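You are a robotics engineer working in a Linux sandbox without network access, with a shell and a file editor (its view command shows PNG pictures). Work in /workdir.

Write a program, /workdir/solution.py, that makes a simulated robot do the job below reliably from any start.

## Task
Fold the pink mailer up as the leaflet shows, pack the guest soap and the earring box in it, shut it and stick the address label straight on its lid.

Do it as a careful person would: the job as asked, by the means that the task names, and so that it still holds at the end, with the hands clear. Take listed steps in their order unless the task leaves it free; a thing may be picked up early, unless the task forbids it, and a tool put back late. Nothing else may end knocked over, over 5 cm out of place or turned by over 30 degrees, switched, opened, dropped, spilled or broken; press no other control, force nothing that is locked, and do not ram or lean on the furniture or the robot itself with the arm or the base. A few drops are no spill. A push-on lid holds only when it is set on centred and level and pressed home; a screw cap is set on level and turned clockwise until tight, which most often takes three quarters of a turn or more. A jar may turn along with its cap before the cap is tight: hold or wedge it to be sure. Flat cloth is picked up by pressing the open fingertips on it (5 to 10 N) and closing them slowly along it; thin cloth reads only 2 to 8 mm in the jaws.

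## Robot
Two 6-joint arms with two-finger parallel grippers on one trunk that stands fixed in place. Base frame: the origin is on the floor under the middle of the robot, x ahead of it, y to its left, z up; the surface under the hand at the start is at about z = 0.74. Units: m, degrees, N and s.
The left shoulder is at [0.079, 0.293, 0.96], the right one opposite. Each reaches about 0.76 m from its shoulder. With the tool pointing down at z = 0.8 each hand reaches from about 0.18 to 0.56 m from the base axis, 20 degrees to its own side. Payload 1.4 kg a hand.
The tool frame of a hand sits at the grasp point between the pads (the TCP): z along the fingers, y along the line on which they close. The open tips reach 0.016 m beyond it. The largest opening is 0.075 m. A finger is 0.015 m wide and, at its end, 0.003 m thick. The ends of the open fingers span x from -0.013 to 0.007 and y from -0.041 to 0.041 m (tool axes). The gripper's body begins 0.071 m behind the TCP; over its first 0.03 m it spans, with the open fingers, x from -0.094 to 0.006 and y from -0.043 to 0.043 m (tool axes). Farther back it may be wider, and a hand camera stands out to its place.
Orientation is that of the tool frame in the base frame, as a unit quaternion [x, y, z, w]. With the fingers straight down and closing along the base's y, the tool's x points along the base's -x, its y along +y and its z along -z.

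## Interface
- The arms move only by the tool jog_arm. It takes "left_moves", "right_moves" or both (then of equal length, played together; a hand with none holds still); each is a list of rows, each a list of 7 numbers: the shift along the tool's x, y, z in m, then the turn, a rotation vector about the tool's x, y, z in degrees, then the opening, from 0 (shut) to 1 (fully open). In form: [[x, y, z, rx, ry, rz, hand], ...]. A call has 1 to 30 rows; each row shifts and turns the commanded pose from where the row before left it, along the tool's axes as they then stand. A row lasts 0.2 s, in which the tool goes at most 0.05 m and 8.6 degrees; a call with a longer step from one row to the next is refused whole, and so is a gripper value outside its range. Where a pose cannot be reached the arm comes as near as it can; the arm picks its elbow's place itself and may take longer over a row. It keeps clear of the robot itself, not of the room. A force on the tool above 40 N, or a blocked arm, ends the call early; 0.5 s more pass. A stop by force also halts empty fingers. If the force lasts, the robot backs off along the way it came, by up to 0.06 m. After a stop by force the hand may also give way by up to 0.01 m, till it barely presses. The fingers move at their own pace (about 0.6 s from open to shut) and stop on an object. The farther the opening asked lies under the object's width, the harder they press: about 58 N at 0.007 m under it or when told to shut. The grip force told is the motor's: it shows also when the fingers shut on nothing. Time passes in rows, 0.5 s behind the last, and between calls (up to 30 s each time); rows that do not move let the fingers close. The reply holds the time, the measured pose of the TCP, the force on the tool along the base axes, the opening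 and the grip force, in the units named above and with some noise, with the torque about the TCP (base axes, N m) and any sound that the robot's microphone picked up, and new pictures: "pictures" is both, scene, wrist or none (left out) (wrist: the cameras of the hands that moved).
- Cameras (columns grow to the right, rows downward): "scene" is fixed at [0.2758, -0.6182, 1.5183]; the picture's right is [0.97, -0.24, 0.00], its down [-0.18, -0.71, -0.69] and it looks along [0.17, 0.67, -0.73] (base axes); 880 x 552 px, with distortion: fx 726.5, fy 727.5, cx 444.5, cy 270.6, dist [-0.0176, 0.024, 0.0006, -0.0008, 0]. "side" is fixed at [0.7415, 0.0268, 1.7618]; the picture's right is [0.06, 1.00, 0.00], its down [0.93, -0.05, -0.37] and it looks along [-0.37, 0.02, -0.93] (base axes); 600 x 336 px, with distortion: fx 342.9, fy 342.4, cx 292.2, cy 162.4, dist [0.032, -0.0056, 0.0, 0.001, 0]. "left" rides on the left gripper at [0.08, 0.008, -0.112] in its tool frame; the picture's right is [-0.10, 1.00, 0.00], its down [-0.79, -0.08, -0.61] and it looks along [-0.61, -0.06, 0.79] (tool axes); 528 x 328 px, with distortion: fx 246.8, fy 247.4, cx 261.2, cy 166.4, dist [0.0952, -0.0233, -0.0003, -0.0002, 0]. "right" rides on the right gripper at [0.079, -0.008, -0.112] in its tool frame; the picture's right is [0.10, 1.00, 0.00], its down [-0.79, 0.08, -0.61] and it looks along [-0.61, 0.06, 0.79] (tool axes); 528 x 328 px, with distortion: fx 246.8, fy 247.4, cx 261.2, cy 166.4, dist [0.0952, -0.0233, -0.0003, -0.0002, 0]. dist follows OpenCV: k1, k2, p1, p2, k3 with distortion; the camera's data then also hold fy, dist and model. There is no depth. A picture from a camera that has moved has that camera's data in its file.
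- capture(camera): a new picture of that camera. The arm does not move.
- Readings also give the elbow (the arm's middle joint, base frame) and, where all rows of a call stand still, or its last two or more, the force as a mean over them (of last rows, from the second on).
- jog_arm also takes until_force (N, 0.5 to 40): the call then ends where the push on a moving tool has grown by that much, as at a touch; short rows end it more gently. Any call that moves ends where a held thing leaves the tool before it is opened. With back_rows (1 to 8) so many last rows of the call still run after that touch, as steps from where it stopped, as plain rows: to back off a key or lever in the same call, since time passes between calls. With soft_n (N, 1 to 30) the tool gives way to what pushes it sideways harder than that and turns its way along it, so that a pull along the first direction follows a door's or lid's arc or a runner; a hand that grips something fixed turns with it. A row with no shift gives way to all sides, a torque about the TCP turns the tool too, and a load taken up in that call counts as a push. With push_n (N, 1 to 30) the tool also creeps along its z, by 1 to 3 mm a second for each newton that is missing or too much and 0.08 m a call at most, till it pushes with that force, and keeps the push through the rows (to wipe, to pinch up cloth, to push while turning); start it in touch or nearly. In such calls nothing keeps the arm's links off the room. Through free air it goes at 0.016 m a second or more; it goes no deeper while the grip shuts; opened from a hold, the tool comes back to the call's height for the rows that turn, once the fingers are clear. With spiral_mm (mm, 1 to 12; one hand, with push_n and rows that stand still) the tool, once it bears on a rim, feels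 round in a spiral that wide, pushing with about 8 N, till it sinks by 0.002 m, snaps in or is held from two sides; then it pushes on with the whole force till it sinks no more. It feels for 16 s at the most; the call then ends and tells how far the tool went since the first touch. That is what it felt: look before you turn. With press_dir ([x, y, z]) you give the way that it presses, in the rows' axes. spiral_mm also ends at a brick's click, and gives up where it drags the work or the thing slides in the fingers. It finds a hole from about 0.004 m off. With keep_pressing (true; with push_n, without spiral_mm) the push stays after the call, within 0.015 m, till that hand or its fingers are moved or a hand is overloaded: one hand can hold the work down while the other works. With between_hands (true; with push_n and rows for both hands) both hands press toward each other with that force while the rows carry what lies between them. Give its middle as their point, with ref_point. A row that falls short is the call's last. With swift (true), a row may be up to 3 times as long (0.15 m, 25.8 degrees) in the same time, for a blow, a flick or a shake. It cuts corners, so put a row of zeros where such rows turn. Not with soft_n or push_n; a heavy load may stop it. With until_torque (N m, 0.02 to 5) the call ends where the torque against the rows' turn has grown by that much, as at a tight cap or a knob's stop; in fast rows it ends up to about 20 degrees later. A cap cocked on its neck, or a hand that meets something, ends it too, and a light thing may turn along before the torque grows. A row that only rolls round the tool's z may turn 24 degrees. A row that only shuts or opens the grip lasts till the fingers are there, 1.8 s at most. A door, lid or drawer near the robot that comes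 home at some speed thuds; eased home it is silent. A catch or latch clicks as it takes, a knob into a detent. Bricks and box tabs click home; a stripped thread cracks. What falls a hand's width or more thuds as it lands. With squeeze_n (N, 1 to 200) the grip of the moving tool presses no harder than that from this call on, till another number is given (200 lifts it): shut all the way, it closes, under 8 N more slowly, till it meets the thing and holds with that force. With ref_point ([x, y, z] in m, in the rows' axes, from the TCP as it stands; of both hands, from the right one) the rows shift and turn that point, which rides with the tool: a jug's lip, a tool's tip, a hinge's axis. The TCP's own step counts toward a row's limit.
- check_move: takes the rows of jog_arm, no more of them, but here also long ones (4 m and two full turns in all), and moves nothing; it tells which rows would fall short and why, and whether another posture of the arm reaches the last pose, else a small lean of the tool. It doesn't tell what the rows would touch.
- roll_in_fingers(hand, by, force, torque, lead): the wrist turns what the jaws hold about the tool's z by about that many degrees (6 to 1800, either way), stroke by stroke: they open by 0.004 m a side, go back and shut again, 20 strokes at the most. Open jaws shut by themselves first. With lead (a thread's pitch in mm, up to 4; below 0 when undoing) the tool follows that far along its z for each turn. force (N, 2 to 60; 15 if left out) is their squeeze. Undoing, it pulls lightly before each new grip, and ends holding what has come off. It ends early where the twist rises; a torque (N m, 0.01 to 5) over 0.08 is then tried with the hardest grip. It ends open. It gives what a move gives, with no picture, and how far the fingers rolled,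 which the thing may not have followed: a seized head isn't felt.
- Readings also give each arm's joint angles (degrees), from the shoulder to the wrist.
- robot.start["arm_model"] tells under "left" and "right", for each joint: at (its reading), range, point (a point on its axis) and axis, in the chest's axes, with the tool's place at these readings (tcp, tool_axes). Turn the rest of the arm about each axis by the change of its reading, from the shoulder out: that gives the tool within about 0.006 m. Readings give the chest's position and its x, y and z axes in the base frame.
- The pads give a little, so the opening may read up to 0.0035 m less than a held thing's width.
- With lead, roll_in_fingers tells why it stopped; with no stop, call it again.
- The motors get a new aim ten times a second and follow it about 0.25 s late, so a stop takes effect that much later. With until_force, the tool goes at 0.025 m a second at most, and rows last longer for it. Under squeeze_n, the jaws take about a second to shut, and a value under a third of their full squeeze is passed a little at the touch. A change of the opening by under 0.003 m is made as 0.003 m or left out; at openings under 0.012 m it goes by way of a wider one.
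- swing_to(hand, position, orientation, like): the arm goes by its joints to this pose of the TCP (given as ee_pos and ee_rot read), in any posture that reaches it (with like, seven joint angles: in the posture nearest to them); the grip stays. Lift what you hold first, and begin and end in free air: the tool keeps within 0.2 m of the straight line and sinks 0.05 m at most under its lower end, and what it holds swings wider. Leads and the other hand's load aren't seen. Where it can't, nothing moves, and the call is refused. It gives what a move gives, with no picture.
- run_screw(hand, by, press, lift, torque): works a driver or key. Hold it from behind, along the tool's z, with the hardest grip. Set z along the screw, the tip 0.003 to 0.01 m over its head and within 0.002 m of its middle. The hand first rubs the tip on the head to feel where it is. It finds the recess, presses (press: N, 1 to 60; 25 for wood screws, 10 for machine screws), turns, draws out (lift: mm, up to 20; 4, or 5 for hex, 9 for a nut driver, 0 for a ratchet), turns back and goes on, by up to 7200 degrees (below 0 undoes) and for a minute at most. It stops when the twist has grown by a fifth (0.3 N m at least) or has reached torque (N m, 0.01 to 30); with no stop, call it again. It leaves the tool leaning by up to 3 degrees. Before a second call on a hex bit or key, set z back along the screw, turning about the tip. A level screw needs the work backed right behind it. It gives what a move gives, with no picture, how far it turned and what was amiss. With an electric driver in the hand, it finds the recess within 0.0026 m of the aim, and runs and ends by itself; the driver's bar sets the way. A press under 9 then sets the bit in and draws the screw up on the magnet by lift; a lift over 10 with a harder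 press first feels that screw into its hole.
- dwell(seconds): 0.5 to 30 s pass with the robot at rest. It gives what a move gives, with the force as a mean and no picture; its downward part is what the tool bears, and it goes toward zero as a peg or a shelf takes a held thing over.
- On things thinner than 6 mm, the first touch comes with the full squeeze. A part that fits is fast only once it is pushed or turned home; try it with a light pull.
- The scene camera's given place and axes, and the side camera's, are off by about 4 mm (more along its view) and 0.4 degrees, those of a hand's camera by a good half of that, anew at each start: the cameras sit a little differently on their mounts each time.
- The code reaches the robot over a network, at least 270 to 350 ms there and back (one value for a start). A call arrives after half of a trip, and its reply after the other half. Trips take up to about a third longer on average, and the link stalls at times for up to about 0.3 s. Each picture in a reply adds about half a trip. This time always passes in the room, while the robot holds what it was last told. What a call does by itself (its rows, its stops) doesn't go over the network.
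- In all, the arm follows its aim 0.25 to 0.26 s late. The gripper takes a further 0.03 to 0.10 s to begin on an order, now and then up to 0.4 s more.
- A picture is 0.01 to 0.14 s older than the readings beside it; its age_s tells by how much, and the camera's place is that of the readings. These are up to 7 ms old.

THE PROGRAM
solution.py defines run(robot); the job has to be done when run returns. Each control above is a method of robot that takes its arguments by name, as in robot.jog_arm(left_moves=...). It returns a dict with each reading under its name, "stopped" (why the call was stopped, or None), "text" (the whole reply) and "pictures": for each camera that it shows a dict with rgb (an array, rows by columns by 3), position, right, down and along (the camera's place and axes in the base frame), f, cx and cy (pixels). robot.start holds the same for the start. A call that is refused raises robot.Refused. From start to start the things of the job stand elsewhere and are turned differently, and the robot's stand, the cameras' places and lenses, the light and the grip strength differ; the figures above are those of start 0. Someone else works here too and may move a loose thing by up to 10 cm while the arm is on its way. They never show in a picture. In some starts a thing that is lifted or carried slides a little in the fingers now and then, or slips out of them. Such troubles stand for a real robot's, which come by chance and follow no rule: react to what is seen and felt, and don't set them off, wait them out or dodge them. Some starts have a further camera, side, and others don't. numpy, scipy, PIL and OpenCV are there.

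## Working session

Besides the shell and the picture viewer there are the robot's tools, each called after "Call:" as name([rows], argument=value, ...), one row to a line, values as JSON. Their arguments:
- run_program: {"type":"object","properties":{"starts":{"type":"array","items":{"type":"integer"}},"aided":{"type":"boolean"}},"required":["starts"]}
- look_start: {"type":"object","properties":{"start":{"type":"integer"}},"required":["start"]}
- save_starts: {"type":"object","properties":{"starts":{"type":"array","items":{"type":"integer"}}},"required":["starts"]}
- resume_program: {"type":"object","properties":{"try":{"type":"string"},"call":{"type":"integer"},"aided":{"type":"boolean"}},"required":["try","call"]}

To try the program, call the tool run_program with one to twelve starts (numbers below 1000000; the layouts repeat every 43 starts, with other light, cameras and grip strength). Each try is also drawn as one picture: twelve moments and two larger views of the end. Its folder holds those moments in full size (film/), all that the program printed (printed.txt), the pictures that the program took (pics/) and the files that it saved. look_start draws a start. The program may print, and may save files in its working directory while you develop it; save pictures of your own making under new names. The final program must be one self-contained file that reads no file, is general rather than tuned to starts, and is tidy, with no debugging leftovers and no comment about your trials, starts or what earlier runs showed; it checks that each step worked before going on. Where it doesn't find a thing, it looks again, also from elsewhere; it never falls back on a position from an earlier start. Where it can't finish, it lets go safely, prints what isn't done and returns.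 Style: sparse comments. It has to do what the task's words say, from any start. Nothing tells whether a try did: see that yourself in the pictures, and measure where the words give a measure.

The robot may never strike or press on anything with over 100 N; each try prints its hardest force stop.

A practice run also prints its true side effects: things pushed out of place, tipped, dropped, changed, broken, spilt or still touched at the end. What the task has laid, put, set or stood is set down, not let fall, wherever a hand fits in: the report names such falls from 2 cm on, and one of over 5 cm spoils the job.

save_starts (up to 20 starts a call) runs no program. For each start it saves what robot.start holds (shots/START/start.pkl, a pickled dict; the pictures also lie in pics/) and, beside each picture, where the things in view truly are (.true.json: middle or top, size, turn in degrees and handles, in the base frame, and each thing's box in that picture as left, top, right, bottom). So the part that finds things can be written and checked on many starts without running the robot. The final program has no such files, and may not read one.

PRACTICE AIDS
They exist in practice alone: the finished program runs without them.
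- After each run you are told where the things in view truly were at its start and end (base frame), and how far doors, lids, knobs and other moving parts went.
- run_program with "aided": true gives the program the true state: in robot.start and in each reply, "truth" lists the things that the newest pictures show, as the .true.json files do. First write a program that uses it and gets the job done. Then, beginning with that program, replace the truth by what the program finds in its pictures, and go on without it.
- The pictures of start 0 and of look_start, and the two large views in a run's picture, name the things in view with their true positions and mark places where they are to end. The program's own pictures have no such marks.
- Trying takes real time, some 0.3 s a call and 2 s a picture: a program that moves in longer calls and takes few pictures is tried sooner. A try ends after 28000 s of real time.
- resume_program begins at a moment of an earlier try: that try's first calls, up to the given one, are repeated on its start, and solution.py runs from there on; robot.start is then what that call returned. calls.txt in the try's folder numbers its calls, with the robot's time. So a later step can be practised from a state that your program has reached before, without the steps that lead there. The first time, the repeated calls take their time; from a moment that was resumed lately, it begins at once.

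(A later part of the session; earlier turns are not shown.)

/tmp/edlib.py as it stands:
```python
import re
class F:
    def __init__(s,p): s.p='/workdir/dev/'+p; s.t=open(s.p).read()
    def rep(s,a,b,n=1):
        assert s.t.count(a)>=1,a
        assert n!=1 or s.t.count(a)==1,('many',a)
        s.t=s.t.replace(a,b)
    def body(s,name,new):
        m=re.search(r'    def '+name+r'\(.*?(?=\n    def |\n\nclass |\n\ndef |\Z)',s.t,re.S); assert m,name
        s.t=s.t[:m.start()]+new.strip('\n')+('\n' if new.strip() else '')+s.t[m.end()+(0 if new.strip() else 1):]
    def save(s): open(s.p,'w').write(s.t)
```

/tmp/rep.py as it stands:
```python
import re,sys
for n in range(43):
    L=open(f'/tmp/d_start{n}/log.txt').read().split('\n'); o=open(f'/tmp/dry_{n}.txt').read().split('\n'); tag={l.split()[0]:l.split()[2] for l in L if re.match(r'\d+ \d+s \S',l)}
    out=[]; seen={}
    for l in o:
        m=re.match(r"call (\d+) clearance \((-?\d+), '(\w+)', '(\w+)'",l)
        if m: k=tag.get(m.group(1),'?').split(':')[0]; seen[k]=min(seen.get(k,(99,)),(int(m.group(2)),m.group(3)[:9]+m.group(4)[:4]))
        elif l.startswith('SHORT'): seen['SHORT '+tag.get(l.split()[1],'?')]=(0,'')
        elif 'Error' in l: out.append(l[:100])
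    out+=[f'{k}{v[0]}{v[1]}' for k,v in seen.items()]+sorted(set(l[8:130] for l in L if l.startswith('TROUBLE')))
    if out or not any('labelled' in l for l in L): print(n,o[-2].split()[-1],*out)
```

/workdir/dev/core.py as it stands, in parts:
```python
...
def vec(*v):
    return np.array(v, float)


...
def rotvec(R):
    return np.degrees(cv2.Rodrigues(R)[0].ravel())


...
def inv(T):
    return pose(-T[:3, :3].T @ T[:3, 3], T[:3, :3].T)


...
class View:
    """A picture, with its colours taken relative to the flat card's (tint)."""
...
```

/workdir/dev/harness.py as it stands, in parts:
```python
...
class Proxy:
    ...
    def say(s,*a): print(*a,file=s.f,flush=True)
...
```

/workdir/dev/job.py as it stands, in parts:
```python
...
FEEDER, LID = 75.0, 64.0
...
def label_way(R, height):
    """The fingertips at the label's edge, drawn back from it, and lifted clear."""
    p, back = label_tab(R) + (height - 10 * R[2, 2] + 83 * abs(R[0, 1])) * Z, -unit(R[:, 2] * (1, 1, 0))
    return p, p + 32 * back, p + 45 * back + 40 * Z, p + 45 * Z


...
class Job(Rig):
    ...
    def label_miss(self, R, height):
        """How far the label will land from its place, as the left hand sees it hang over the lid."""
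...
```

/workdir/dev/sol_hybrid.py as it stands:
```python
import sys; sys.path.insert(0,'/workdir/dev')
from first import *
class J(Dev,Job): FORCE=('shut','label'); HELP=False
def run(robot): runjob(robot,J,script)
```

```bash
cd /workdir && sed -n 1000,1280p dev/job.py
```

```text
    def park(self, name, spot):
        stroke, lean = self.take(name, (10, 20, 0, 30, -12, 40, -24, 50), (0, 15, -15, 30, -30))
        for F in (spot @ pose(R=rot(Z * yaw)) for yaw in (-110, -90, -135, -70, -160, -45)):
            if self.reaches("left", *(placed(F, (0, GRIP, z), upright(Y, a)) for z in (6, 60) for a in (lean, PACK_LEAN)), room=10):
                break
        else:
            F = stroke.M
        stroke = Stroke(self, "left", stroke.R, frame=F).arrive((0, GRIP, 36), 36)
        self.put(name, stroke, 0)
        self.run(stroke.by(Z * 45, step=23), squeeze_n=200)

    def pack(self, name):
        if self.inside(name):
            return self.shift_back(name)
        self.run(self.away("right"))
        if not any(self.grips(name, [PACK_LEAN])):
            self.park(name, self.parking(name, [self.M]))
        taken, _ = self.take(name, [PACK_LEAN])
        try:
            self.lay_in(name, taken.R)
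        except Trouble:
            if self.holds(name):
                self.put(name, taken.arrive((0, GRIP, 36), 85), 0)
            raise

    def lay_in(self, name, R):
        place = pose(PACKING[name])
        stroke = Stroke(self, "left", R, frame=self.M @ place).arrive((-195 - place[0, 3], -7, 38), 36)
        self.bear(name, stroke.by(Z * 44, step=22), pictures="wrist")
        self.locate()
        stroke.frame = self.M @ place
        self.bear(name, stroke.to((0, -18, 82), step=35).to((0, GRIP - 4, 76)).wait(1))
        stroke.frame = stroke.frame @ pose(np.clip(stroke.p - stroke.reached(), -4, 4) * (1, 1, 0))
        self.stow(name, stroke.to((0, GRIP, 34), step=14))

    def stow(self, name, stroke):
        self.put(name, stroke, CARD)
        self.run(stroke.by(vec(0, -10, 68), step=20).by(vec(0, -45, 25), step=26), squeeze_n=200)

    def inside(self, name):
        """Where a thing lies in the mailer, or None."""
        views = [self.look(hand) for hand in HANDS]
        for view in views:
            view.shown = view.shown * view.covered(at(self.M, [(x, y, LID) for x, y in rectangle(82, 48)]))
        score, P = find_block(views, name, SIZES[name], CARD, self.M[:2, 3], 90)
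        place = (inv(self.M) @ P)[:2, 3]
        if score > 0.35 and (abs(place) < (70, 36)).all():
            self.things[name] = turned_like(P, self.M, name)
            return tuple(place)

    def packed(self, name):
        """Whether a thing is in the mailer and leaves room for the tuck flap behind the front wall."""
        place = self.inside(name)
        return bool(place) and place[1] - SIZES[name][1] / 2 > (-38 if self.attempt < 2 else -45)

    def shift_back(self, name):
        P = self.things[name]
        stroke = Stroke(self, "left", upright(Y, PACK_LEAN), gap=SIZES[name][0] + 14, frame=P).arrive((0, -6, 85), 110)
        self.run(stroke.to((0, 4, 60)).to((0, 4, CARD + 7)).wait(1), self.away("right"))
        stroke.gap = 0
        self.run(stroke.wait(4), squeeze_n=13)
        stroke.by(8 * Z).frame = self.M @ pose(((inv(self.M) @ P)[0, 3], PACKING[name][1] - 4, 0))
        self.stow(name, stroke)

    def intrusions(self, P):
        """How deep points lie in the feeder, and in the leaflet."""
        F, L = at(inv(self.feeder), P), at(inv(self.leaflet), P)
        return np.minimum(60 - abs(F[..., 0]), 68 - abs(F[..., 1] - 41)), np.minimum(200 - abs(L[..., 0]), L[..., 1])

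    def intrusion(self, P):
        return np.maximum(*self.intrusions(P))

    def place_for(self, zone, least, turn):
        """The place within both arms' reach, near the middle, at which the zone stays clear."""
        places = [flat_pose(x, y, turn - 90) for x in range(int(max(least, min(self.edge + 85, 420))), 441, 5) for y in range(-40, 131, 10) if x + 0.8 * y < 505]
        remote = lambda x, y: np.hypot(x - 402, y - 10) / 7 + 0.6 * max(0, 388 - x)
        crowding = lambda M: np.maximum(np.max(self.intrusions(at(M, zone)), 1) + (22, 12), 0).sum()
        return min(places, key=lambda M: remote(*M[:2, 3]) + crowding(M))

    def way_to(self, goal, cell=20, notch=7.5):
        """Poses of the flat blank from here to the goal, on which it brushes against as little as possible."""
        steps = np.arange(-8, 10), np.arange(-17, 15), np.arange(0, 360, notch)
        x, y, yaw = goal[0, 3] + cell * steps[0], goal[1, 3] + cell * steps[1], yaw_of(goal) + steps[2]
        turned, pads = (np.array([points @ rot(Z * a).T for a in yaw]) for points in (OUTLINE[::5, 0], PADS))
        toll = np.full((len(x), len(y), len(yaw)), 1e6)
        for i, j in itertools.product(range(1, len(x) - 1), range(1, len(y) - 1)):
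            P = turned + (x[i], y[j], TABLE)
            depth = np.maximum(self.intrusion(P), 80 - P[..., 0]).max(1)
            remote = max(0, np.hypot(x[i] - 60, abs(y[j]) + 212) - 575) + max(0, min(goal[0, 3], self.M[0, 3]) - 20 - x[i])
            remote += 2 * max(0, min(self.edge + 115, goal[0, 3]) - x[i])
            tips = pads + (x[i], y[j], TABLE)
            spread = sum(np.where(room > 8, s * tips[..., 1], -300).max(1) for s, room in zip((1, -1), self.treads(tips)))
            toll[i, j] = np.maximum(depth + 20, 0) ** 2 / 300 + remote / 15 + np.clip(230 - spread, 0, 120) / 30
        length = np.linalg.norm(np.indices((3, 3, 3)) - 1, axis=0)
        cost = np.full(toll.shape, 1e9)
        cost[8, 17, 0] = 0
        for _ in range(60):
            cost = np.minimum(cost, grey_erosion(cost, structure=-length, mode="wrap") + toll)
        node = (np.clip(abs(x - self.M[0, 3]).argmin(), 1, len(x) - 2), np.clip(abs(y - self.M[1, 3]).argmin(), 1, len(y) - 2),
                int(np.round((yaw_of(self.M) - yaw_of(goal)) / notch)))
        track = [node]
        while cost[node[0], node[1], node[2] % len(yaw)] > 0:
            near = cost[node[0] - 1:node[0] + 2, node[1] - 1:node[1] + 2].take(node[2] + np.arange(-1, 2), 2, mode="wrap") + length
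            near[1, 1, 1] = np.inf
            node = tuple(np.add(node, np.unravel_index(near.argmin(), near.shape)) - 1)
            track.append(node)
        track = np.array([(x[i], y[j], yaw_of(goal) + k * notch) for i, j, k in track])
        track[0] = *self.M[:2, 3], track[0, 2] + wrap(yaw_of(self.M) - track[0, 2])
        for _ in range(3):
            track[1:-1] = (track[:-2] + track[1:-1] + track[2:]) / 3
        return [flat_pose(*node) for node in track]

    def slide(self, way, pads, presses, lean, tilt=0):
        """Two fingertips press on the mailer at the pads and take it through the places in way."""
        start, strokes, stances = self.M, [], []
        for hand, p, press in zip(HANDS, pads, presses):
            ease = self.plumb if press[2] else self.eased
            first, *rest = start[:3, :3].T @ self.slide_axes(hand, [at(M, p) for M in (start, *way)], lean, tilt, ease)
            stances.append(rest)
            strokes.append(Stroke(self, hand, first, frame=start).arrive(p - 14 * unit(press), 90 + p[2] / 2))
            strokes[-1].to(p + 1.5 * unit(press), force=0.7 * press, step=6).wait(1)
        self.run(*strokes)
        for first in range(0, len(way), 2):
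            part = way[first:first + 2]
            for stroke, press in zip(strokes, presses):
                if press[2]:
                    stroke.touched(CARD)
            for k, T in enumerate(inv(start) @ np.array(part), first):
                for stroke, p, press, axes in zip(strokes, pads, presses, stances):
                    lead = (1.5 - 0.3 * press[2]) * unit((at(T, p) - stroke.p) * (1, 1, 0) + 1e-6)
                    stroke.to(at(T, p), axes[k], force=lead + T[:3, :3] @ press, step=15)
                keep_step(strokes)
            self.M = part[-1]
            if not first % 4 and first + 2 < len(way):
                self.run(*(stroke.wait(1) for stroke in strokes))
                continue
            self.watch(*(stroke.wait(1) for stroke in strokes))
            if self.lost or self.astray(part[-1], 30, 12):
                weaker = min(HANDS, key=lambda hand: self.reply[hand + "_contact_force"][2])
                self.bearing[weaker] = min(self.bearing[weaker] + 4, 18)
                break
        for stroke, press in zip(strokes, presses):
            stroke.stay()
            stroke.to(force=press * Z, rows=2).to(rows=2).by(-14 * unit(T[:3, :3] @ press), step=14)
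        self.run(*strokes)

    def slide_axes(self, hand, tips, lean, tilt, ease):
        """Tool axes for each of the tips, which keep the hand's camera and body off the feeder and the leaflet."""
        def crowding(axes):
            cameras, bodies = (np.array(tips) + axes @ (part - TIP) for part in (vec(88, 0, -124), vec(-75, 0, -90)))
            leaflet = at(inv(self.leaflet), bodies)[:, 1].max() - 12
            return max(-42, leaflet, np.minimum(self.intrusion(cameras), TABLE + FEEDER - cameras[:, 2]).max())

        inward, choices = SIDE[hand] * Y, []
        for share in (0, 1, 3):
            R = facing(leaning((inward, lean), (X, tilt)), inward + share * X)
            choices.append(np.array([ease(hand, placed(np.eye(4), tip + Z * 20, R))[:3, :3] for tip in tips]))
            if crowding(choices[-1]) == -42 or tilt:
                break
        return min(choices, key=crowding)

    def treads(self, tips, slack=0):
        """For each hand, by how much fingertips at these places lie within its reach on the table."""
        spans = [np.linalg.norm((tips - self.arms[hand].points[0])[..., :2], axis=-1) for hand in HANDS]
        near = tips[..., 0] - max(self.edge + 22, 270 - slack)
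        return [np.minimum(near, np.minimum(590 - span, span - 295) + slack) for span in spans]

    def leg(self, way, slack):
        """The pads on which the hands can follow the way farthest, and the places that they get to."""
        way = list(itertools.takewhile(lambda M: abs(yaw_of(inv(self.M) @ M)) < 65, way))
        tips = np.array([at(M, PADS) for M in (self.M, *way)])
        left, right = self.treads(tips, slack)
        across, apart = tips[:, :, None, 1] - tips[:, None, :, 1], np.linalg.norm(PADS[:, None] - PADS, axis=2)
        fits = (left[:, :, None] > 0) & (right[:, None] > 0) & (across > 165 - slack / 2) & (apart > 250 - 2 * slack)
        counts = np.maximum(np.cumprod(fits, 0).sum(0) - 1, 0)
        merit = counts * np.interp(apart, (200, 290), (0.6, 1)) + (across[0] + apart) / 800 * (counts > 0)
        best = np.unravel_index(merit.argmax(), merit.shape)
        return PADS[list(best)], way[:counts[best]]

    def bring_blank(self):
        way = self.way_to(self.work)[1:] or [self.work]
        for name, P in self.things.items():
            spot = self.parking(name, way)
            if self.berth(P, way) < min(62, self.berth(spot, way) - 12):
                self.park(name, spot)
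                self.clear()
        for slack in (0, 10, 20, 30):
            pads, part = self.leg(way, slack)
            if len(part) >= min(len(way), 2 if slack < 20 else 1):
                return self.slide(part, pads, [-self.bearing[hand] * Z for hand in HANDS], 12)
        raise Unreachable("the blank is out of reach")

    def bring_box(self, goal):
        """Slides the folded mailer between two fingertips, which keep to the front while its lid stands."""
        turn, shift = np.clip(wrap(yaw_of(goal) - yaw_of(self.M)), -60, 60), goal[:3, 3] - self.M[:3, 3]
        count = int(max(abs(turn) / 5, np.linalg.norm(shift) / 12, 2))
        way = [pose(self.M[:3, 3] + s * shift, rot(Z * s * turn) @ self.M[:3, :3]) for s in np.arange(1, count + 1) / count]
        front = 0 if self.tucked() else 15
        self.slide(way, [vec(s * 98, -front, 48) for s in (-1, 1)], [4 * X, -4 * X], 20, front)

    def survey(self):
        """Looks over the table for its edge, the leaflet, the things and the label."""
        views = []
        for x, lean in ((295, 0), (380, 27)):
            paths = {h: self.cross(h, self.eased(h, placed(flat_pose(x, -s * 280, -90), (0, 0, 240), upright(Y, lean))), TABLE + 140)
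                     for h, s in SIDE.items()}
            self.play(paths, dict.fromkeys(HANDS, 0), rest=1, pictures="both")
            views += [self.look(h) for h in HANDS]
        grid = table_grid((760, 0), 330, 6, 0)
        seen = sum(evidence(view, "paper", grid) * (evidence(view, "card", grid) < 0) for view in views)
        _, M = match(np.clip(seen, -1, 1) * (grid[..., 0] > 540), grid, [rectangle(200, 40)], range(-105, -74, 3), 30)
        self.leaflet = M @ pose(-40 * Y)
        views += [self.look("scene"), View(self.robot.start["pictures"]["scene"], self.tints.get("scene", CARD_TINT))]
        self.edge = table_edge(views) + 12
        self.things = {name: self.seek(name, views) for name in PACKING}
        self.feeder = self.seek("label", views)

    def spot(self, name, views, centre, half):
        """The score and pose of a thing on the table or of the label on its feeder."""
        if name != "label":
            score, P = find_block(views, name, SIZES[name], 0, centre, half)
            rim = at(P, dotted(*rectangle(48, 52)))
            ground = [view.sample(view.colour(kind), view.project(rim)) > 0 for view in views for kind in ("wood", "card")]
            return score - 0.3 * (np.any(ground, 0).mean() < 0.4), P
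        for view in views:
            view.heeded = 1 - view.covered(at(self.leaflet, LEAFLET))
        return find_block(views, name, SIZES[name], FEEDER, centre, half, range(-138, -41, 6))

    def seek(self, name, views, guess=None):
        """Finds a thing or the label on its side of the table, and looks again from elsewhere till it is sure."""
        hand = "right" if name == "label" else "left"
        s, visited = -SIDE[hand], []
        spots = [(400, 330), (290, 400), (520, 250), (450, 440), (380, 170)]
        score, guess = self.spot(name, views, (450, s * 290), 250) if views else (0.5, guess)
        if name == "label":
            # From afar the robot's white arm looks much like it.
            score = min(score, 0.55)
        best = (score, guess) if views and score > 0.5 else (0.5, None)
        while score < 0.72 and spots:
            above = vec(np.clip(guess[0, 3] - 10, 280, 560), np.clip(s * guess[1, 3], 150, 470))
            fresh = score > 0.4 and all(np.linalg.norm(above - spot) > 50 for spot in visited)
            x, y = above if fresh and len(visited) < 6 else spots.pop(0)
            visited.append((x, y))
            y = max(y, (s * self.M[1, 3] + 225) * (self.angles["back"] > 60))
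            T = self.eased(hand, placed(flat_pose(x, s * y, -90), (0, 0, 200), upright(Y, 8 if x > 330 else -4)))
            self.play({hand: self.rise(hand, TABLE + 130)}, {hand: self.gap[hand]})
            self.play({hand: self.swing(hand, T)}, {hand: 0}, rest=2, pictures="wrist")
            score, guess = self.spot(name, [self.look(hand)], (450, s * 290), 250)
            best = max(best, (score, guess), key=lambda found: found[0])
        if score < 0.72 and best[1] is None:
            raise Trouble(f"the {name} is not to be found")
        return best[1]

    def until(self, done, step, *args, creases=(), tries=3):
        """Repeats a step, which may bend these creases, till it is seen to have worked."""
        why = "it did not take"
        for self.attempt in range(tries):
            if done():
                return
            cramped = False
            try:
                step(*args)
            except Trouble as trouble:
                why, cramped = self.note(trouble), isinstance(trouble, Unreachable) or "would meet" in str(trouble)
            self.clear(*creases)
            if cramped and step != self.bring_blank and self.label_axes is None:
                self.recentre()
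        if not done():
            raise Trouble(f"{step.__name__.replace('_', ' ')} failed: {why}")

    def recentre(self):
        """Brings the mailer to its place, and with every further try nearer to the middle of both arms' reach."""
        self.work = blend(self.work, flat_pose(410, 10, -92), 0.25 * bool(self.attempt))
        if self.walled:
            self.keep_near(self.work, 10, 3, self.bring_box, self.work, tries=1)
        elif max(self.angles[hand + " back ear"] for hand in HANDS) < 70:
            self.keep_near(self.work, 10, 3, self.bring_blank, tries=1)
        elif max(map(self.side_bend, HANDS)) < 215:
            self.keep_near(self.work, 10, 3, self.square, tries=1)
```

```bash
cd /workdir && sed -n 1280,1600p dev/job.py; grep -n "seen_label" -r dev/*.py /tmp/*.py
```

```text
    def crease(self, name, angle, step, *args, also=(), tries=4):
        self.until(lambda: self.angles[name] > angle, step, *args, creases=[name, *also], tries=tries)

    def keep_near(self, goal, shift, turn, step, *args, tries=3):
        """Brings the mailer back if it has strayed; the work goes on even where that does not quite succeed."""
        for _ in range(tries):
            if self.astray(goal, shift, turn):
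                try:
                    step(*args)
                except Trouble as trouble:
                    self.note(trouble)
                self.clear()

    def prepare(self):
        for tries_left in (2, 1, 0):
            self.find_blank()
            if self.calibrate():
                break
            if not tries_left:
                raise Trouble("the blank is not to be seen")
            self.run(*(self.away(hand) for hand in HANDS))
        self.survey()
        self.clear()

    def arrange(self):
        self.work = self.place_for(*CREASING)
        ready = lambda: not self.astray(self.work, 28, 10) and all(self.berth(P, [self.work]) > 50 for P in self.things.values())
        self.until(ready, self.bring_blank, tries=12)

    def make_creases(self):
        for hand in HANDS[::-1]:
            self.crease(hand + " back ear", 70, self.fold_back_ear, hand)
            self.keep_near(self.work, 35, 12, self.square)
        self.until(lambda: self.angles["base"] + self.angles["back"] > 9, self.crease_back, "right", creases=["base", "back"])
        self.crease("front", 83, self.fold_front, "left", also=["left front ear", "right front ear"])
        self.keep_near(self.work, 25, 7, self.square)
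        for hand in HANDS:
            self.crease(hand + " front ear", 68, self.fold_front_ear, hand)
        self.keep_near(self.work, 25, 7, self.square)
        for hand in HANDS:
            self.crease(hand + " wall", 15, self.crease_side, hand)

    def make_walls(self):
        try:
            self.until(lambda: len(self.locked) == 2, self.build_walls, creases=side_creases(*HANDS) + ["lid"])
        except Trouble:
            if any(self.angles[hand + " wall"] < 82 or self.side_bend(hand) < 245 for hand in HANDS):
                raise
            self.doubts.append("a side wall's tab was not heard to click home")
        self.walled, self.loose = True, {"lid"}
        self.angles.update({name: 90 for name in NAMES if name in ("front", "back") or "ear" in name}, base=0)
        self.angles.update(zip(side_creases(*HANDS), (90, 81, 99) * 2))
        self.work = self.place_for(*CLOSING)

    def keep_box(self):
        self.keep_near(self.work, 28, 9, self.bring_box, self.work)

    def fill(self):
        self.keep_box()
        for name in list(self.things):
            self.until(lambda: self.packed(name), self.pack, name, tries=4)
            del self.things[name]

    def shut(self):
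        self.crease("tuck", 52, self.fold_tuck, also=["lid", "left wing", "right wing"], tries=5)
        self.until(lambda: not self.open_wings(), self.fold_wings, creases=["lid", *LID_FLAPS])
        self.angles.update({"left wing": 100, "right wing": 100})
        self.loose = {"lid", "tuck"}
        home = lambda: self.pressed and self.lid_angle() > 83 and not (self.propped and self.attempt < 7)
        self.until(home, self.close_lid, creases=["lid", "tuck"], tries=10)
        if self.propped:
            self.doubts.append("the lid may rest on what is packed")
        self.loose = {"lid"}

    def label_plan(self):
        """Tool axes that reach the label's free edge, and a place for the mailer where they reach its lid."""
        grips = itertools.product((15, 22, 30, 38, 46, 54), range(-60, 61, 15), (1, -1))
        places = list(itertools.product((410, 450, 490), (0, -45, 45, 90), range(-75, 76, 15), (23, 31)))
        places.sort(key=lambda p: p[0] + abs(p[1]) + 2 * abs(p[2] + 5) + 20 * p[3])
        places[:0] = [(*self.M[:2, 3], yaw_of(self.M) + 90, slope) for slope in (23, 31)]
        # Fingers whose broad side points over the lid come to rest on it unless they are rolled, which skews the label.
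        awkward = lambda pitch, turn, side: pitch + 0.4 * abs(turn) + 1.5 * max(0, side * turn - 22.5 - 7.5 * side)
        for pitch, turn, side in sorted(grips, key=lambda grip: awkward(*grip)):
            grip = lambda pitch: rot(-X * pitch) @ rot(Z * turn) @ facing(Y, side * X)
            way = label_way(grip(pitch), FEEDER)
            taking = [placed(self.feeder, p, grip(pitch)) for p in way] + [placed(self.feeder, *peeling(grip(pitch), way[0], 14))]
            if not self.reaches("right", *taking, room=8):
                continue
            centres, radii = map(np.concatenate, zip(*(self.balls("right", T) for T in taking)))
            for x, y, yaw, slope in places:
                M = flat_pose(x, y, yaw - 90)
                beside = np.linalg.norm(np.maximum(abs(at(inv(M), centres)) - (96, 55, LID), 0), axis=1) - radii
                lay = rot(side * (side * turn > 40) * vec(0, -9, 5)) @ grip(slope)
                poses = [placed(M @ LABEL_PLACE, p, lay) for p in label_way(lay, LID)]
                if self.intrusion(at(M, BOX_RIM)).max() < -25 and beside.min() > 14 and self.reaches("right", *poses, room=20, margin=9) \
                        and self.label_pin(M @ LABEL_PLACE, poses)[0] > 36:
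                    return grip(pitch), lay, M
        raise Unreachable("the label is out of reach")

    def label_pin(self, F, others):
        """The room, place and axes with which the left hand best holds the label down beside the right one."""
        best = (-np.inf, None, None)
        for ahead, x, heading, lean in itertools.product((-5, 14), (-28, 0, 28), (-65, -35), (30, 40)):
            p, R = vec(x, 22, LID), F[:3, :3].T @ facing(leaning((-Y, lean), (X, ahead)), rot(Z * heading) @ X)
            poses = [placed(F, p + z * Z, R) for z in (0, 50)]
            if self.reaches("left", *poses):
                room = min(self.apart(P, T) for P in poses for T in others[:2])
                best = max(best, (room, p, R), key=lambda b: b[0])
                if best[0] > 44:
                    break
        return best

    def away(self, hand):
        T = inv(self.M) @ self.eased(hand, placed(flat_pose(350, -SIDE[hand] * 340, -90), Z * 170, upright(unit((-SIDE[hand], 0.6, 0)), 15)))
        return Stroke(self, hand, T[:3, :3], gap=OPEN).arrive(at(T, TIP), 130)

    def take_label(self, R, lay):
        """Pinches a corner of the label and lifts it off the feeder."""
        high = self.feeder[:3, :3].T @ self.eased("right", placed(self.feeder, (0, -10, 140), upright(Y, 10)))[:3, :3]
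        self.run(Stroke(self, "right", high, frame=self.feeder).arrive((0, -10, 140), 130).wait(1), self.away("left"), pictures="wrist")
        score, P = self.spot("label", [self.look("right")], self.feeder[:2, 3], 100)
        moved = score < 0.62 or np.linalg.norm((inv(self.feeder) @ P)[:2, 3]) > 30
        self.feeder = P if score > 0.62 else self.seek("label", [], self.feeder)
        if moved:
            raise Trouble("the label is not where it was")
        p, before, _, above = label_way(R, FEEDER) + min(self.attempt, 2) * vec(0, 1.5, -2.5)
        gap = max(24, 19 / abs(R[2, 1]))
        # The lower finger goes in under the label's edge.
        dip = gap / 2 * np.sign(R[2, 1]) * R[:, 1] + (0, -4, 10 * R[2, 2] - 9)
        stroke = Stroke(self, "right", R, gap=gap, frame=self.feeder).arrive(before + dip, 140)
        self.run(stroke.wait(1))
        self.run(stroke.to(p + dip, step=8))
        p = p + 0.6 * (p + dip - stroke.reached())
        for higher, roll in ((0, 24), (5, 24), (7, 0), (2, 32)):
            self.run(stroke.to(gap=20).to(p + higher * Z, R).wait(1))
            stroke.gap = 0
            self.run(stroke.wait(4), squeeze_n=200)
            self.run(stroke.to(*peeling(R, stroke.p, roll), rows=5).wait(2))
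            height = stroke.reached()[2]
            self.run(stroke.to(force=3 * Z, rows=2).wait(1).by(4 * Z, force=9 * Z, rows=2).wait(2))
            if stroke.reached()[2] > height + 7:
                self.label_axes = lay
                self.run(stroke.by(14 * Z).to(above + 10 * Z, R), pictures="wrist")
                if not self.on_feeder():
                    return
                self.label_axes = None
                raise Trouble("the fingers missed the label")
            stroke.to(rows=2).to(gap=20).wait(2)
        self.run(stroke.to(p, R).to(before))
        raise Trouble("the label does not come off the feeder")

    def on_feeder(self):
        view = self.look("right")
        spots = at(self.feeder, [(x, y, FEEDER) for x in range(-36, 37, 6) for y in range(-24, 25, 6)])
        return np.mean(view.sample(view.colour("label"), view.project(spots)) > 0) > 0.5

    def label_miss(self, R, height):
        """How far the label will land from its place, as the left hand sees it hang over the lid."""
        view, tab = self.look("left"), label_tab(R)
        tracker = Tracker([Sight(view, (2, 0.8))], self.M, self.angles, ())
        tracker.refine((9, 6, 4, 3))
        place = inv(tracker.sights[0].T) @ tracker.M @ LABEL_PLACE
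        hanging = pose(height * Z) @ about(tab, -29 * X)
        T, _, good = view.fit(place @ hanging, LABEL_RIM, (22, 16, 10, 6, 4, 3), (5, 5, 3, 3, 3, 1.5), "label")
        miss = at(inv(place) @ T, tab) - tab - (-6, 3, 0)
        self.seen_label = good.sum(), miss, rotvec((inv(place) @ T)[:3, :3])
        return np.clip(miss * (0.5, 1, 0), -11, 11) * (good.sum() > 25)

    def lay_label(self, R):
        p, back, clear, above = np.array(label_way(R, LID)) + (4, 2, 0)
        self.run(self.aside("left", 55))
        stroke = Stroke(self, "right", R, frame=self.M @ LABEL_PLACE).arrive(above + 10 * Z, 150)
        self.watch(stroke.wait(1))
        stroke.frame = F = self.M @ LABEL_PLACE
        self.run(stroke.to(p + 34 * Z).wait(1))
        room, spot, axes = self.label_pin(F, [placed(F, q, R) for q in (p, back, clear)])
        if room > 15:
            pin = Stroke(self, "left", axes, frame=F).arrive(spot + 58 * Z, 125)
            self.run(pin)
            self.reply = self.robot.dwell(seconds=3)
            stroke.frame = F @ pose(-self.label_miss(R, stroke.reached()[2]))
        self.run(stroke.to(rows=2).to(p + 22 * Z).wait(1))
        self.run(stroke.to(p + 7 * Z, step=5).wait(1))
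        if room > 15:
            self.run(pin.to(spot + 8 * Z).to(spot, force=-7 * Z, rows=3).wait(1))
        self.run(stroke.to(gap=9).by(3 * Z).wait(1))
        self.label_axes, self.laid = None, True
        self.run(stroke.to(back + 10 * Z, step=6))
        if room > 15:
            self.run(pin.to(rows=1).by(Z * 25, step=13))
            self.run(self.away("left"))
        self.run(stroke.to(clear, step=20))

    def smooth_label(self):
        self.run(self.away("right"))
        dabs = [at(LABEL_PLACE, (x, y, LID)) for x, y in ((-30, 22), (0, 22), (30, 22), (30, 0), (30, -22), (0, -22), (-30, -22), (-30, 0), (0, 0))]
        far = max(at(self.M, dabs), key=lambda p: np.linalg.norm(p - self.arms["left"].points[0]))
        R = self.M[:3, :3].T @ self.eased("left", placed(np.eye(4), far + (8, 0, 40), upright(unit((1, -1, 0)), 10)))[:3, :3]
        pin = Stroke(self, "left", R).arrive(dabs[0] + 12 * Z, 110)
        for p in dabs:
            pin.to(p + 13 * Z, step=30).to(p, force=-7 * Z, rows=2).wait(1).to(p + 13 * Z, rows=2)
        self.run(pin.by(40 * Z, step=20))

    def label_fit(self):
        """The label's place and turn on the lid, measured from where it belongs, or None."""
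        score, P = find_block([self.look(hand) for hand in HANDS], "label", SIZES["label"], LID + 0.5, self.M[:2, 3], 70)
        if score > 0.5:
            return tuple(offset(inv(self.M @ LABEL_PLACE) @ turned_like(P, self.M, "label"))[[0, 1, 5]])

    def apply_label(self):
        if self.label_axes is None:
            take, lay, M = self.label_plan()
            self.keep_near(M, 20, 7, self.bring_box, M)
            self.take_label(take, lay)
        self.lay_label(self.label_axes)
        self.clear("lid")
        self.smooth_label()

    def label(self):
        self.until(lambda: self.laid and self.label_fit(), self.apply_label, creases=["lid"], tries=4)
        x, y, turn = self.label_fit()
        if np.hypot(x, y) > 14 or abs(turn) > 6:
            self.doubts.append(f"the label seems {np.hypot(x, y):.0f} mm off and turned by {turn:.0f} degrees")


STAGES = {"finding the blank and the things": Job.prepare, "placing the blank": Job.arrange,
          "folding the ears and the front wall": Job.make_creases, "locking the side walls": Job.make_walls,
          "packing the soap and the earring box": Job.fill, "shutting the lid": Job.shut, "sticking the label on": Job.label}


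def run(robot):
    job, undone, failures = Job(robot), list(STAGES), 0
    while undone and failures < 3:
        try:
            if failures and job.feeder is not None:
                job.clear(*job.loose)
            STAGES[undone[0]](job)
            del undone[0]
        except Exception as trouble:
            failures += 1
            print(f"{undone[0]}: {trouble}")
    if undone:
        job.give_up()
        print("Not done:", "; ".join(undone))
    else:
        print("The mailer is packed, shut and labelled.")
    for doubt in job.doubts:
        print("Not certain:", doubt)
dev/first.py:64:        r=super().label_miss(R,h); j.robot.say('   label miss',r,h,*j.seen_label); return r
dev/job.py:1446:        self.seen_label = good.sum(), miss, rotvec((inv(place) @ T)[:3, :3])
/tmp/held5.py:17:    im=im[:230,90:440].copy(); cv2.putText(im,d[-3:],(4,14),0,.5,(0,255,255),1); ims.append(im); print(d[-3:],r,*j.seen_label)
```

```bash
cd /workdir && cat /tmp/held5.py; sed -n 50,80p dev/first.py; python3 /tmp/held5.py 072; python3 /tmp/lab.py 072; grep -h "label miss" runs/072*/log.txt
```

```text
import sys,pickle,glob; sys.path.insert(0,'/workdir/dev')
from first import *
ims=[]
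for d in sorted(sum([glob.glob(f'/workdir/runs/{a}*') for a in sys.argv[1:]],[])):
    S=pickle.load(open(d+'/states.pkl','rb')); L=pickle.load(open(d+'/log.pkl','rb'))
    c=[e for e in L if e['tag'].startswith('lay_label') and 'left_moves' in e['kw']]
    if len(c)<2: continue
    e=c[1]; j=Job.__new__(Job); j.__dict__.update(pickle.loads(S[e['n']])); j.reply=e
    got=[]; of=View.fit
    def fit(v,*a): r=of(v,*a); got.append((v,a[0],*r)); return r
    View.fit=fit
    h=at(inv(j.M)@j.tool('right'),TIP)[2]-j.floor['right']
    r=j.label_miss(j.label_axes,h); View.fit=of
    v,T0,T,_,good=got[-1]; im=v.rgb[...,::-1].copy()
    for u in v.pixels(at(T0,LABEL_RIM[::2,0])): cv2.circle(im,tuple(int(round(a)) for a in u),1,(255,0,0),-1)
    for u,g in zip(v.pixels(at(T,LABEL_RIM[:,0])),good): cv2.circle(im,tuple(int(round(a)) for a in u),1,(0,255,0) if g else (0,0,255),-1)
    im=im[:230,90:440].copy(); cv2.putText(im,d[-3:],(4,14),0,.5,(0,255,255),1); ims.append(im); print(d[-3:],r,*j.seen_label)
ims+=[ims[0]*0]*3
cv2.imwrite('/workdir/out/a.png',np.vstack([np.hstack(ims[i:i+4]) for i in range(0,len(ims)-3,4)]))
                if j.HELP and abs(e)>20 and (n in unsure or free and n in j.loose) and n!='base' and 'top' not in n and 'inner' not in n: j.angles[n]=a; out+='HELPED'
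        p.say(out); p.sights.append(dict(n=p.n,before=before,unsure=unsure,free=free,M=j.M,angles=dict(j.angles)))
        if err: raise err
    def seek(j,name,views,guess=None):
        if fake(j): return j.truth(name)
        return super().seek(name,views,guess)
    def inside(j,name):
        d=(inv(j.M)@(j.things[name] if fake(j) else j.truth(name)))[:2,3]; true=tuple(d) if (abs(d)<(70,36)).all() else None
        if fake(j): return true
        r=super().inside(name)
        if j.HELP and (bool(r)!=bool(true) or r and np.linalg.norm(d-r)>9): j.robot.say('   inside HELPED',r,true); j.things[name]=turned_like(j.truth(name),j.M,name); return true
        return r
    def label_miss(j,R,h):
        if fake(j): return np.zeros(3)
        r=super().label_miss(R,h); j.robot.say('   label miss',r,h,*j.seen_label); return r
    def label_fit(j):
        if fake(j): return (0,0,0)
        r=super().label_fit(); j.robot.say('   label fit',r and np.array(r),'true',offset(inv(j.M@LABEL_PLACE)@turned_like(j.truth('label'),j.M,'label'))[[0,1,5]]); return r
def spy(j):
    old=job.find_block
    def find(views,kind,size,base,centre,half,*a):
        if fake(j): return 0.9,(j.feeder if kind=='label' else j.things[kind])
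        s,P=old(views,kind,size,base,centre,half,*a); T=j.truth(kind)
        j.robot.say(f'   find {kind.split()[-1]} {s:.2f}',np.round(offset(inv(T)@turned_like(P,T,kind))[[0,1,5]]).astype(int)); return s,P
    job.find_block=find
def faked(cls):
    "in dry runs the ops are taken to work"
    cls.sight=lambda *a,**k:True; cls.balance=lambda *a:0; cls.look=lambda j,h:View(j.robot.start['pictures']['scene'])
    cls.on_feeder=lambda *a:0; cls.holds=lambda *a:1; cls.chase=lambda *a:0; cls.lag=lambda *a:0
    Stroke.rebase=lambda s,t=0:s; Stroke.stay=lambda s:0; Stroke.touched=lambda s,h:0; Stroke.reached=lambda s:s.p
    def wide(n,w):
345 [2.4 0.2 0. ] 46 [ 4.8  0.2 96.5] [-30.4   3.6  -2.2]
346 [ 1.5 -0.7  0. ] 54 [ 2.9 -0.7 99. ] [-30.3  -4.7   1.5]
352 [0. 0. 0.] 6 [ 13.7   0.6 111.9] [-29.    2.5   0.2]
366 [ 0.2 -2.   0. ] 42 [  0.3  -2.  101.4] [-31.    5.   -1.4]
367 [-2.5  2.1  0. ] 45 [ -5.    2.1 102.3] [-29.6  -3.8  -0.8]
368 [-0.1 -4.   0. ] 43 [ -0.1  -4.  100.9] [-29.5  -4.3   0.2]
369 [ 2.6 -9.5  0. ] 45 [  5.2  -9.5 105.3] [-30.1   4.4  -2.5]
370 [ 3.1 -4.   0. ] 47 [ 6.3 -4.  99.7] [-28.7  -4.    0.6]
372 [ 1.2 -4.1  0. ] 43 [  2.4  -4.1 101.3] [-29.3  -5.6   0.5]
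373 [-1.2 -0.5  0. ] 51 [ -2.3  -0.5 104.3] [-29.2  -5.7  -0.1]
375 [ 0. -0.  0.] 4 [  6.1  -9.4 108. ] [-28.9   0.    0.1]
399 [ 0.9 -3.7  0. ] 43 [  1.9  -3.7 102.8] [-28.3  -3.9   0.3]
345 z[ 0.3  0.9 -0.4] x1 Merr4,1 (5,-5,-4)tip4,-1 (2,-4,-4)tip3,-2 (1,-1,-1)tip2,-2 (1,1,0)tip2,-2 (1,-0,0) (1,-0,0)
346 z[-0.3  0.9 -0.4] x-1 Merr3,1 (0,-3,5)tip-6,-1 (0,-5,5)tip-5,-2 (-1,-0,2)tip-5,-0 (-0,2,1)tip-4,-0 (-1,1,1) (1,1,1)
352 z[ 0.7  0.7 -0.4] x1 Merr2,-0 (8,-6,2)tip2,-4 (10,-6,2)tip2,-4 (12,-4,4)tip2,-4 (12,-1,5)tip2,-4 (10,1,9) (11,-3,6)
366 z[ 0.   0.9 -0.4] x1 Merr-1,3 (-0,-7,-3)tip-2,-4 (1,-6,-4)tip-2,-3 (6,1,-1)tip1,1 (7,2,0)tip2,1 (7,2,0) (7,2,1)
367 z[-0.3  0.9 -0.4] x-1 Merr4,2 (-2,-1,3)tip-6,-1 (-3,-2,3)tip-6,-2 (-0,1,0)tip-1,-2 (1,3,-1)tip-0,-2 (1,3,-2) (1,2,-2)
368 z[-0.5  0.8 -0.3] x-1 Merr4,3 (0,-6,5)tip-6,-3 (-0,-8,5)tip-6,-4 (1,-0,2)tip-5,1 (0,3,1)tip-4,2 (-1,2,0) (1,1,0)
369 z[ 0.   0.9 -0.4] x1 Merr-1,1 (6,-13,-3)tip5,-2 (8,-13,-3)tip5,-3 (8,-11,-1)tip5,-3 (8,-8,1)tip4,-3 (8,-9,1) (7,-9,1)
370 z[ 0.   0.9 -0.4] x-1 Merr1,1 (-0,-6,4)tip-5,-1 (1,-6,3)tip-5,-1 (-1,-0,0)tip-7,3 (0,2,-1)tip-7,4 (1,1,-1) (1,1,-1)
372 z[-0.5  0.8 -0.3] x-1 Merr3,2 (3,-6,3)tip-5,-3 (2,-8,4)tip-4,-4 (4,1,0)tip-4,1 (4,3,-1)tip-3,2 (3,2,-1) (4,2,-1)
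373 z[-0.5  0.8 -0.3] x-1 Merr2,-1 (0,-6,3)tip-5,-2 (2,-4,3)tip-4,-2 (2,-0,0)tip-2,-1 (1,1,-1)tip-2,-1 (1,1,-1) (2,0,-1)
375 z[ 0.3  0.9 -0.4] x1 Merr1,-3 (7,-10,-2)tip6,-4 (5,-2,-2)tip6,-3 (5,-1,-1)tip6,-3 (6,1,1)tip6,-4 (6,1,2) (6,-0,2)
399 z[-0.5  0.8 -0.3] x-1 Merr2,2 (2,-7,5)tip-2,-3 (3,-6,5)tip-2,-4 (2,-1,2)tip-1,0 (2,2,1)tip-2,0 (2,0,1) (2,0,1)
   label miss [ 0.9 -0.5  0. ] 101.37878542769876 0.7567615961946289 46 [ 1.8 -0.5 96.4] [-30.3   3.6  -2.3]
   label miss [-0.8 -1.4  0. ] 99.21469947200093 0.7267505749806221 55 [ -1.7  -1.4 100.1] [-30.6  -4.9   1.6]
   label miss [ 0. -0.  0.] 110.82420478383256 0.395019294780509 7 [  3.6  -6.  113.3] [-29.9  -0.9   0.4]
   label miss [-2.1 -4.2  0. ] 99.8754390254586 0.7127190992877138 43 [ -4.1  -4.2 103.5] [-30.6   5.4  -1.8]
   label miss [-4.  1.  0.] 101.36729451729141 0.7505831064198375 45 [ -8.1   1.  103.3] [-29.9  -3.9  -0.6]
   label miss [-1.9 -5.1  0. ] 101.38477199788049 0.64453183391291 43 [ -3.7  -5.1 101.3] [-29.6  -4.3   0.3]
   label miss [ 0. -0.  0.] 101.91589706326673 0.44664607518446076 45 [  2.3 -10.5 105.3] [-30.1   4.4  -2.5]
   label miss [ 1.6 -5.3  0. ] 102.22375376740625 0.6376499498769919 48 [  3.2  -5.3 100.3] [-29.   -4.3   0.9]
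   label miss [-0.1 -5.1  0. ] 101.64143753641267 0.5949631101991392 43 [ -0.2  -5.1 101. ] [-29.3  -5.6   0.5]
   label miss [-3.  -1.4  0. ] 100.55088016821588 0.5747965262908926 51 [ -6.   -1.4 104.9] [-29.3  -5.8   0.1]
   label miss [ 0. -0.  0.] 104.37326983178173 0.47626800124913427 5 [  2.8 -11.  108.1] [-28.9  -0.   -0.3]
   label miss [-0.6 -4.3  0. ] 101.0366919427483 0.5758478603295836 43 [ -1.2  -4.3 103. ] [-28.4  -3.9   0.6]
```

```bash
cd /workdir && cat > /tmp/e1.py <<'EOF'
import sys; sys.path.insert(0,'/tmp')
from edlib import F
f=F('job.py')
f.rep("        self.seen_label = good.sum(), miss, rotvec((inv(place) @ T)[:3, :3])\n","")
f.rep("(good.sum() > 25)","(good.sum() > 18)")
f.rep("vec(0, -9, 5))","vec(0, -9, 4))")
f.rep("np.array(label_way(R, LID)) + (4, 2, 0)","np.array(label_way(R, LID)) + (3, 5, 0)")
f.save()
f=F('first.py')
f.rep("r=super().label_miss(R,h); j.robot.say('   label miss',r,h,*j.seen_label); return r",
"""got=[]; of=View.fit
        def fit(v,*a): r=of(v,*a); got.append(r); return r
        View.fit=fit
        try: r=super().label_miss(R,h)
        finally: View.fit=of
        j.robot.say('   label miss',r,h,got[-1][2].sum()); return r""")
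f.save()
EOF
python3 /tmp/e1.py && cp dev/sol_hybrid.py solution.py && cat /tmp/all.sh && (sh /tmp/all.sh $(seq 0 2 42) & sh /tmp/all.sh $(seq 1 2 41); wait); python3 /tmp/rep.py
```

```text
cd /workdir; export OMP_NUM_THREADS=1
for n in "$@"; do python3 dev/dry.py $n > /tmp/dry_$n.txt 2>&1; done
5 545 fold_back_ear23bodyfing
6 545 slide23rightcamFEED
7 606 slide23rightcamFEED watch22rightcamFEED
8 648 a hand would meet the robot's base ['ff:114', 'fold_front:438', 'scoop:424', 'to:77']
9 622 watch19rightbodyFEED slide19rightbodyFEED
13 562 slide21rightcamFEED watch22rightcamFEED
14 619 a hand would meet the robot's base ['ff:114', 'fold_front:438', 'scoop:424', 'to:77']
16 589 slide20rightcamFEED
19 589 slide20rightcamFEED watch20rightcamFEED
23 582 lay_label17rightbodyFEED
24 602 slide19rightcamFEED watch20rightcamFEED
26 609 slide23rightcamFEED watch23rightcamFEED
30 579 watch18righttipLEAF slide16righttipLEAF
34 620 watch22rightcamFEED slide20rightcamFEED
35 591 slide21rightcamFEED watch20rightcamFEED
40 607 slide23rightcamFEED lay_label22rightbodyFEED
```

```bash
cd /workdir && grep -n "def room" -A22 dev/core.py; grep -n "def command" -B2 -A30 dev/core.py; grep -n "def reaches" -A16 dev/core.py; cat /tmp/room.py; tail -5 /tmp/dry_8.txt /tmp/dry_14.txt
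```

```text
575:    def room(self, q):
576-        """How far the wrist, the gripper and its camera stay from the robot's own base."""
577-        T, points, _ = self.chain(q)
578-        parts = np.r_[points[3:], at(T, [(88, 0, -124), (-72, 24, -93), (-72, -24, -93)])]
579-        beyond = np.maximum(parts[:, [0, 2]] - (180, 863), 0)
580-        return (np.linalg.norm(beyond, axis=1) - (38, 36, 33, 20, 24, 24)).min()
581-
582-    def hull(self, q):
583-        """Balls (centres, radii) that cover the hand and the forearm."""
584-        T, points, _ = self.chain(q)
585-        hand = np.array([(-1, 0, 12, 6), (-12, 0, -20, 18), (-18, 0, -55, 28), (-55, 0, -60, 24), (88, 0, -124, 20),
586-                         (40, 0, -124, 10), (-43, 0, -120, 33), *((x, y, -93, 24) for x in (-16, -72) for y in (-24, 24))])
587-        links = [a + s * (b - a) for a, b in zip(points[2:], points[3:]) for s in (0.25, 0.5, 0.75, 1)]
588-        return np.r_[at(T, hand[:, :3]), links], np.r_[hand[:, 3], [37] * len(links)]
589-
590-    def strain(self, q, force, tip, moment):
591-        """How far the soft joints' aim has to lead for the tool's tip to exert that force and moment."""
592-        T, points, axes = self.chain(q + self.error)
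593-        return np.degrees((np.cross(axes, at(T, tip) - points) @ force / 1000 + axes @ moment) / self.STIFFNESS)
594-
595-    def truly(self, q, reading):
596-        return self.forward(q + self.error) @ inv(self.forward(q)) @ reading
597-
776-        return self.arms[hand].truly(self.joints(hand), self.reading(hand))
777-
778:    def command(self, hand, T, force=(0, 0, 0), tip=TIP, moment=(0, 0, 0)):
779-        arm = self.arms[hand]
780-        q = arm.joints_near(T, self.joints(hand), tip)
781-        if arm.room(q) < 0:
782-            raise Unreachable("a hand would meet the robot's base")
783-        lead = arm.strain(q, force, tip, moment)
784-        while abs(lead).max() > 0.5 and arm.room(q + lead) < 3:
785-            lead *= 0.85
786-        return arm.forward(q + lead)
787-
788-    def reaches(self, hand, *poses, room=5, margin=3, elbow=0):
789-        arm = self.arms[hand]
790-        try:
791-            for T in poses:
792-                q = arm.joints_for(T, margin=margin)
793-                arm.solve(pose(8 * unit(T[:3, 3] - arm.points[1])) @ T, q)
794-                if arm.room(q) < room or not elbow < q[2] < 148:
795-                    return False
796-        except Unreachable:
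797-            return False
798-        return True
799-
800-    def balls(self, hand, T):
801-        return self.arms[hand].hull(self.arms[hand].joints_near(T, self.arms[hand].guess(T), TIP))
802-
803-    def apart(self, left, right):
804-        """The clearance between the arms with their tools at these poses."""
805-        (a, ra), (b, rb) = self.balls("left", left), self.balls("right", right)
806-        return (np.linalg.norm(a[:, None] - b, axis=2) - ra[:, None] - rb).min()
807-
808-    def eased(self, hand, T, most=40):
788:    def reaches(self, hand, *poses, room=5, margin=3, elbow=0):
789-        arm = self.arms[hand]
790-        try:
791-            for T in poses:
792-                q = arm.joints_for(T, margin=margin)
793-                arm.solve(pose(8 * unit(T[:3, 3] - arm.points[1])) @ T, q)
794-                if arm.room(q) < room or not elbow < q[2] < 148:
795-                    return False
796-        except Unreachable:
797-            return False
798-        return True
799-
800-    def balls(self, hand, T):
801-        return self.arms[hand].hull(self.arms[hand].joints_near(T, self.arms[hand].guess(T), TIP))
802-
803-    def apart(self, left, right):
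804-        """The clearance between the arms with their tools at these poses."""
import sys,pickle,glob; sys.path.insert(0,'/workdir/dev')
from first import *
for d in sorted(sum([glob.glob(f'/workdir/runs/{a}*') for a in sys.argv[1:]],[])):
    try: L=pickle.load(open(d+'/log.pkl','rb')); S=pickle.load(open(d+'/states.pkl','rb'))
    except Exception: continue
    out={}
    for i,e in enumerate(L):
        if not i or 'kw' not in e or e['n']-1 not in S: continue
        j=Job.__new__(Job); j.__dict__.update(pickle.loads(S[e['n']-1])); j.reply=L[i-1]
        for h in HANDS:
            if h+'_moves' not in e['kw'] or h+'_joint angles' not in j.reply: continue
            T=j.aim[h]; arm=j.arms[h]; q=j.joints(h)
            for r in e['kw'][h+'_moves']:
                T=T@nudge(np.array(r[:6])*(1000,1000,1000,1,1,1))
                if T[0,3]>340: continue
                try: q=arm.solve(T,q)
                except Unreachable: continue
                k=e['tag'].split(':')[0]+h[0]; r=arm.room(q)
                if r<2.5: out[k]=min(out.get(k,9),round(r))
    print(d[-12:],out,[e['tag'] for e in L if "robot's body" in e.get('text','')],flush=True)tail: option used in invalid context -- 5
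```

```bash
cd /workdir && python3 /tmp/room.py 072 069 2>&1 | tail -30; cat /tmp/dry_8.txt | tail -12; grep -n "fold_front:\|scoop" runs/072_start352/log.txt | head -12
```

```text
069_start348 {} []
069_start349 {} []
069_start350 {} []
069_start351 {} []
069_start354 {} []
069_start355 {} []
069_start356 {} []
069_start357 {} []
069_start358 {'fold_front_earr': -8} []
069_start361 {} []
069_start363 {} []
069_start365 {} []
072_start345 {'fold_front_earr': -20} ['fold_front_ear:506', 'fold_front_ear:506', 'fold_front_ear:506']
072_start346 {} []
072_start352 {'fold_front_earr': 0} []
072_start366 {'fold_front_earr': 2} []
072_start367 {} []
072_start368 {} []
072_start369 {} []
072_start370 {} []
072_start372 {} []
072_start373 {} []
072_start375 {} []
072_start399 {} []
8 calls 216 sim time 648
126:89 260s fold_front:439 l[-37.3 -38.1  35. ] F[-2 -2  2] w75.1 M(1,25,0,t26) B=26 F=0 LBE=91 LFE=0 LT=-0 LW=2 L=5 RBE=91 RT=0 RW=2 RWg=0
133:95 272s fold_front:449 l[-37.  -14.7  55.2] F[ 1 -3  2] w29.9 r[30.5 13.6  1.6] F[ 5  3 25] w0.0 M(-1,24,-2) B=25 F=116 LBE=91 LFE=0 LT=-0 LW=0 L=0 RBE=91 RFE=0 RT=0 RW=1
137:98 275s fold_front:457 l[-35.5  -0.7  38. ] F[-1 -9 11] w24.3 r[32.3 17.   2.3] F[ 4  2 24] w0.0 M(0,22,0) B=25 F=144 LBE=91 LFE=-20 LT=-0 LW=0 L=0 RBE=91 RFE=-20 RT=-0 RW=0
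138:99 277s fold_front:460 l[-36.   -0.5  37.5] F[ 1 -8  9] w24.3 M(0,22,0) B=25 F=146 LBE=91 LFE=-25 LT=-0 LW=0 L=0 RBE=91 RFE=-25 RT=-0 RW=0
139:100 279s fold_front:460 l[-36.7   0.6  36.1] F[ 1 -9 10] w24.3 M(0,22,0) B=25 F=147 LBE=91 LFE=-28 LT=-0 LW=0 L=0 RBE=91 RFE=-28 RT=-0 RW=0
140:101 281s fold_front:460 l[-37.9   2.   34.1] F[ 6 -8 11] w24.5 M(0,22,0) B=25 F=150 LBE=91 LFE=-38 LT=-0 LW=0 L=0 RBE=91 RFE=-38 RT=-0 RW=0
141:102 310s fold_front:465 l[-42.1   5.3  33.1] F[ 4 -6  7] w24.3 r[31.3 17.8  2.4] F[ 2  1 25] w0.0 M(0,23,0) B=25 F=153 LBE=91 LFE=-53 LT=-0 LW=0 L=0 RBE=91 RFE=-53 RT=-0 RW=0
```

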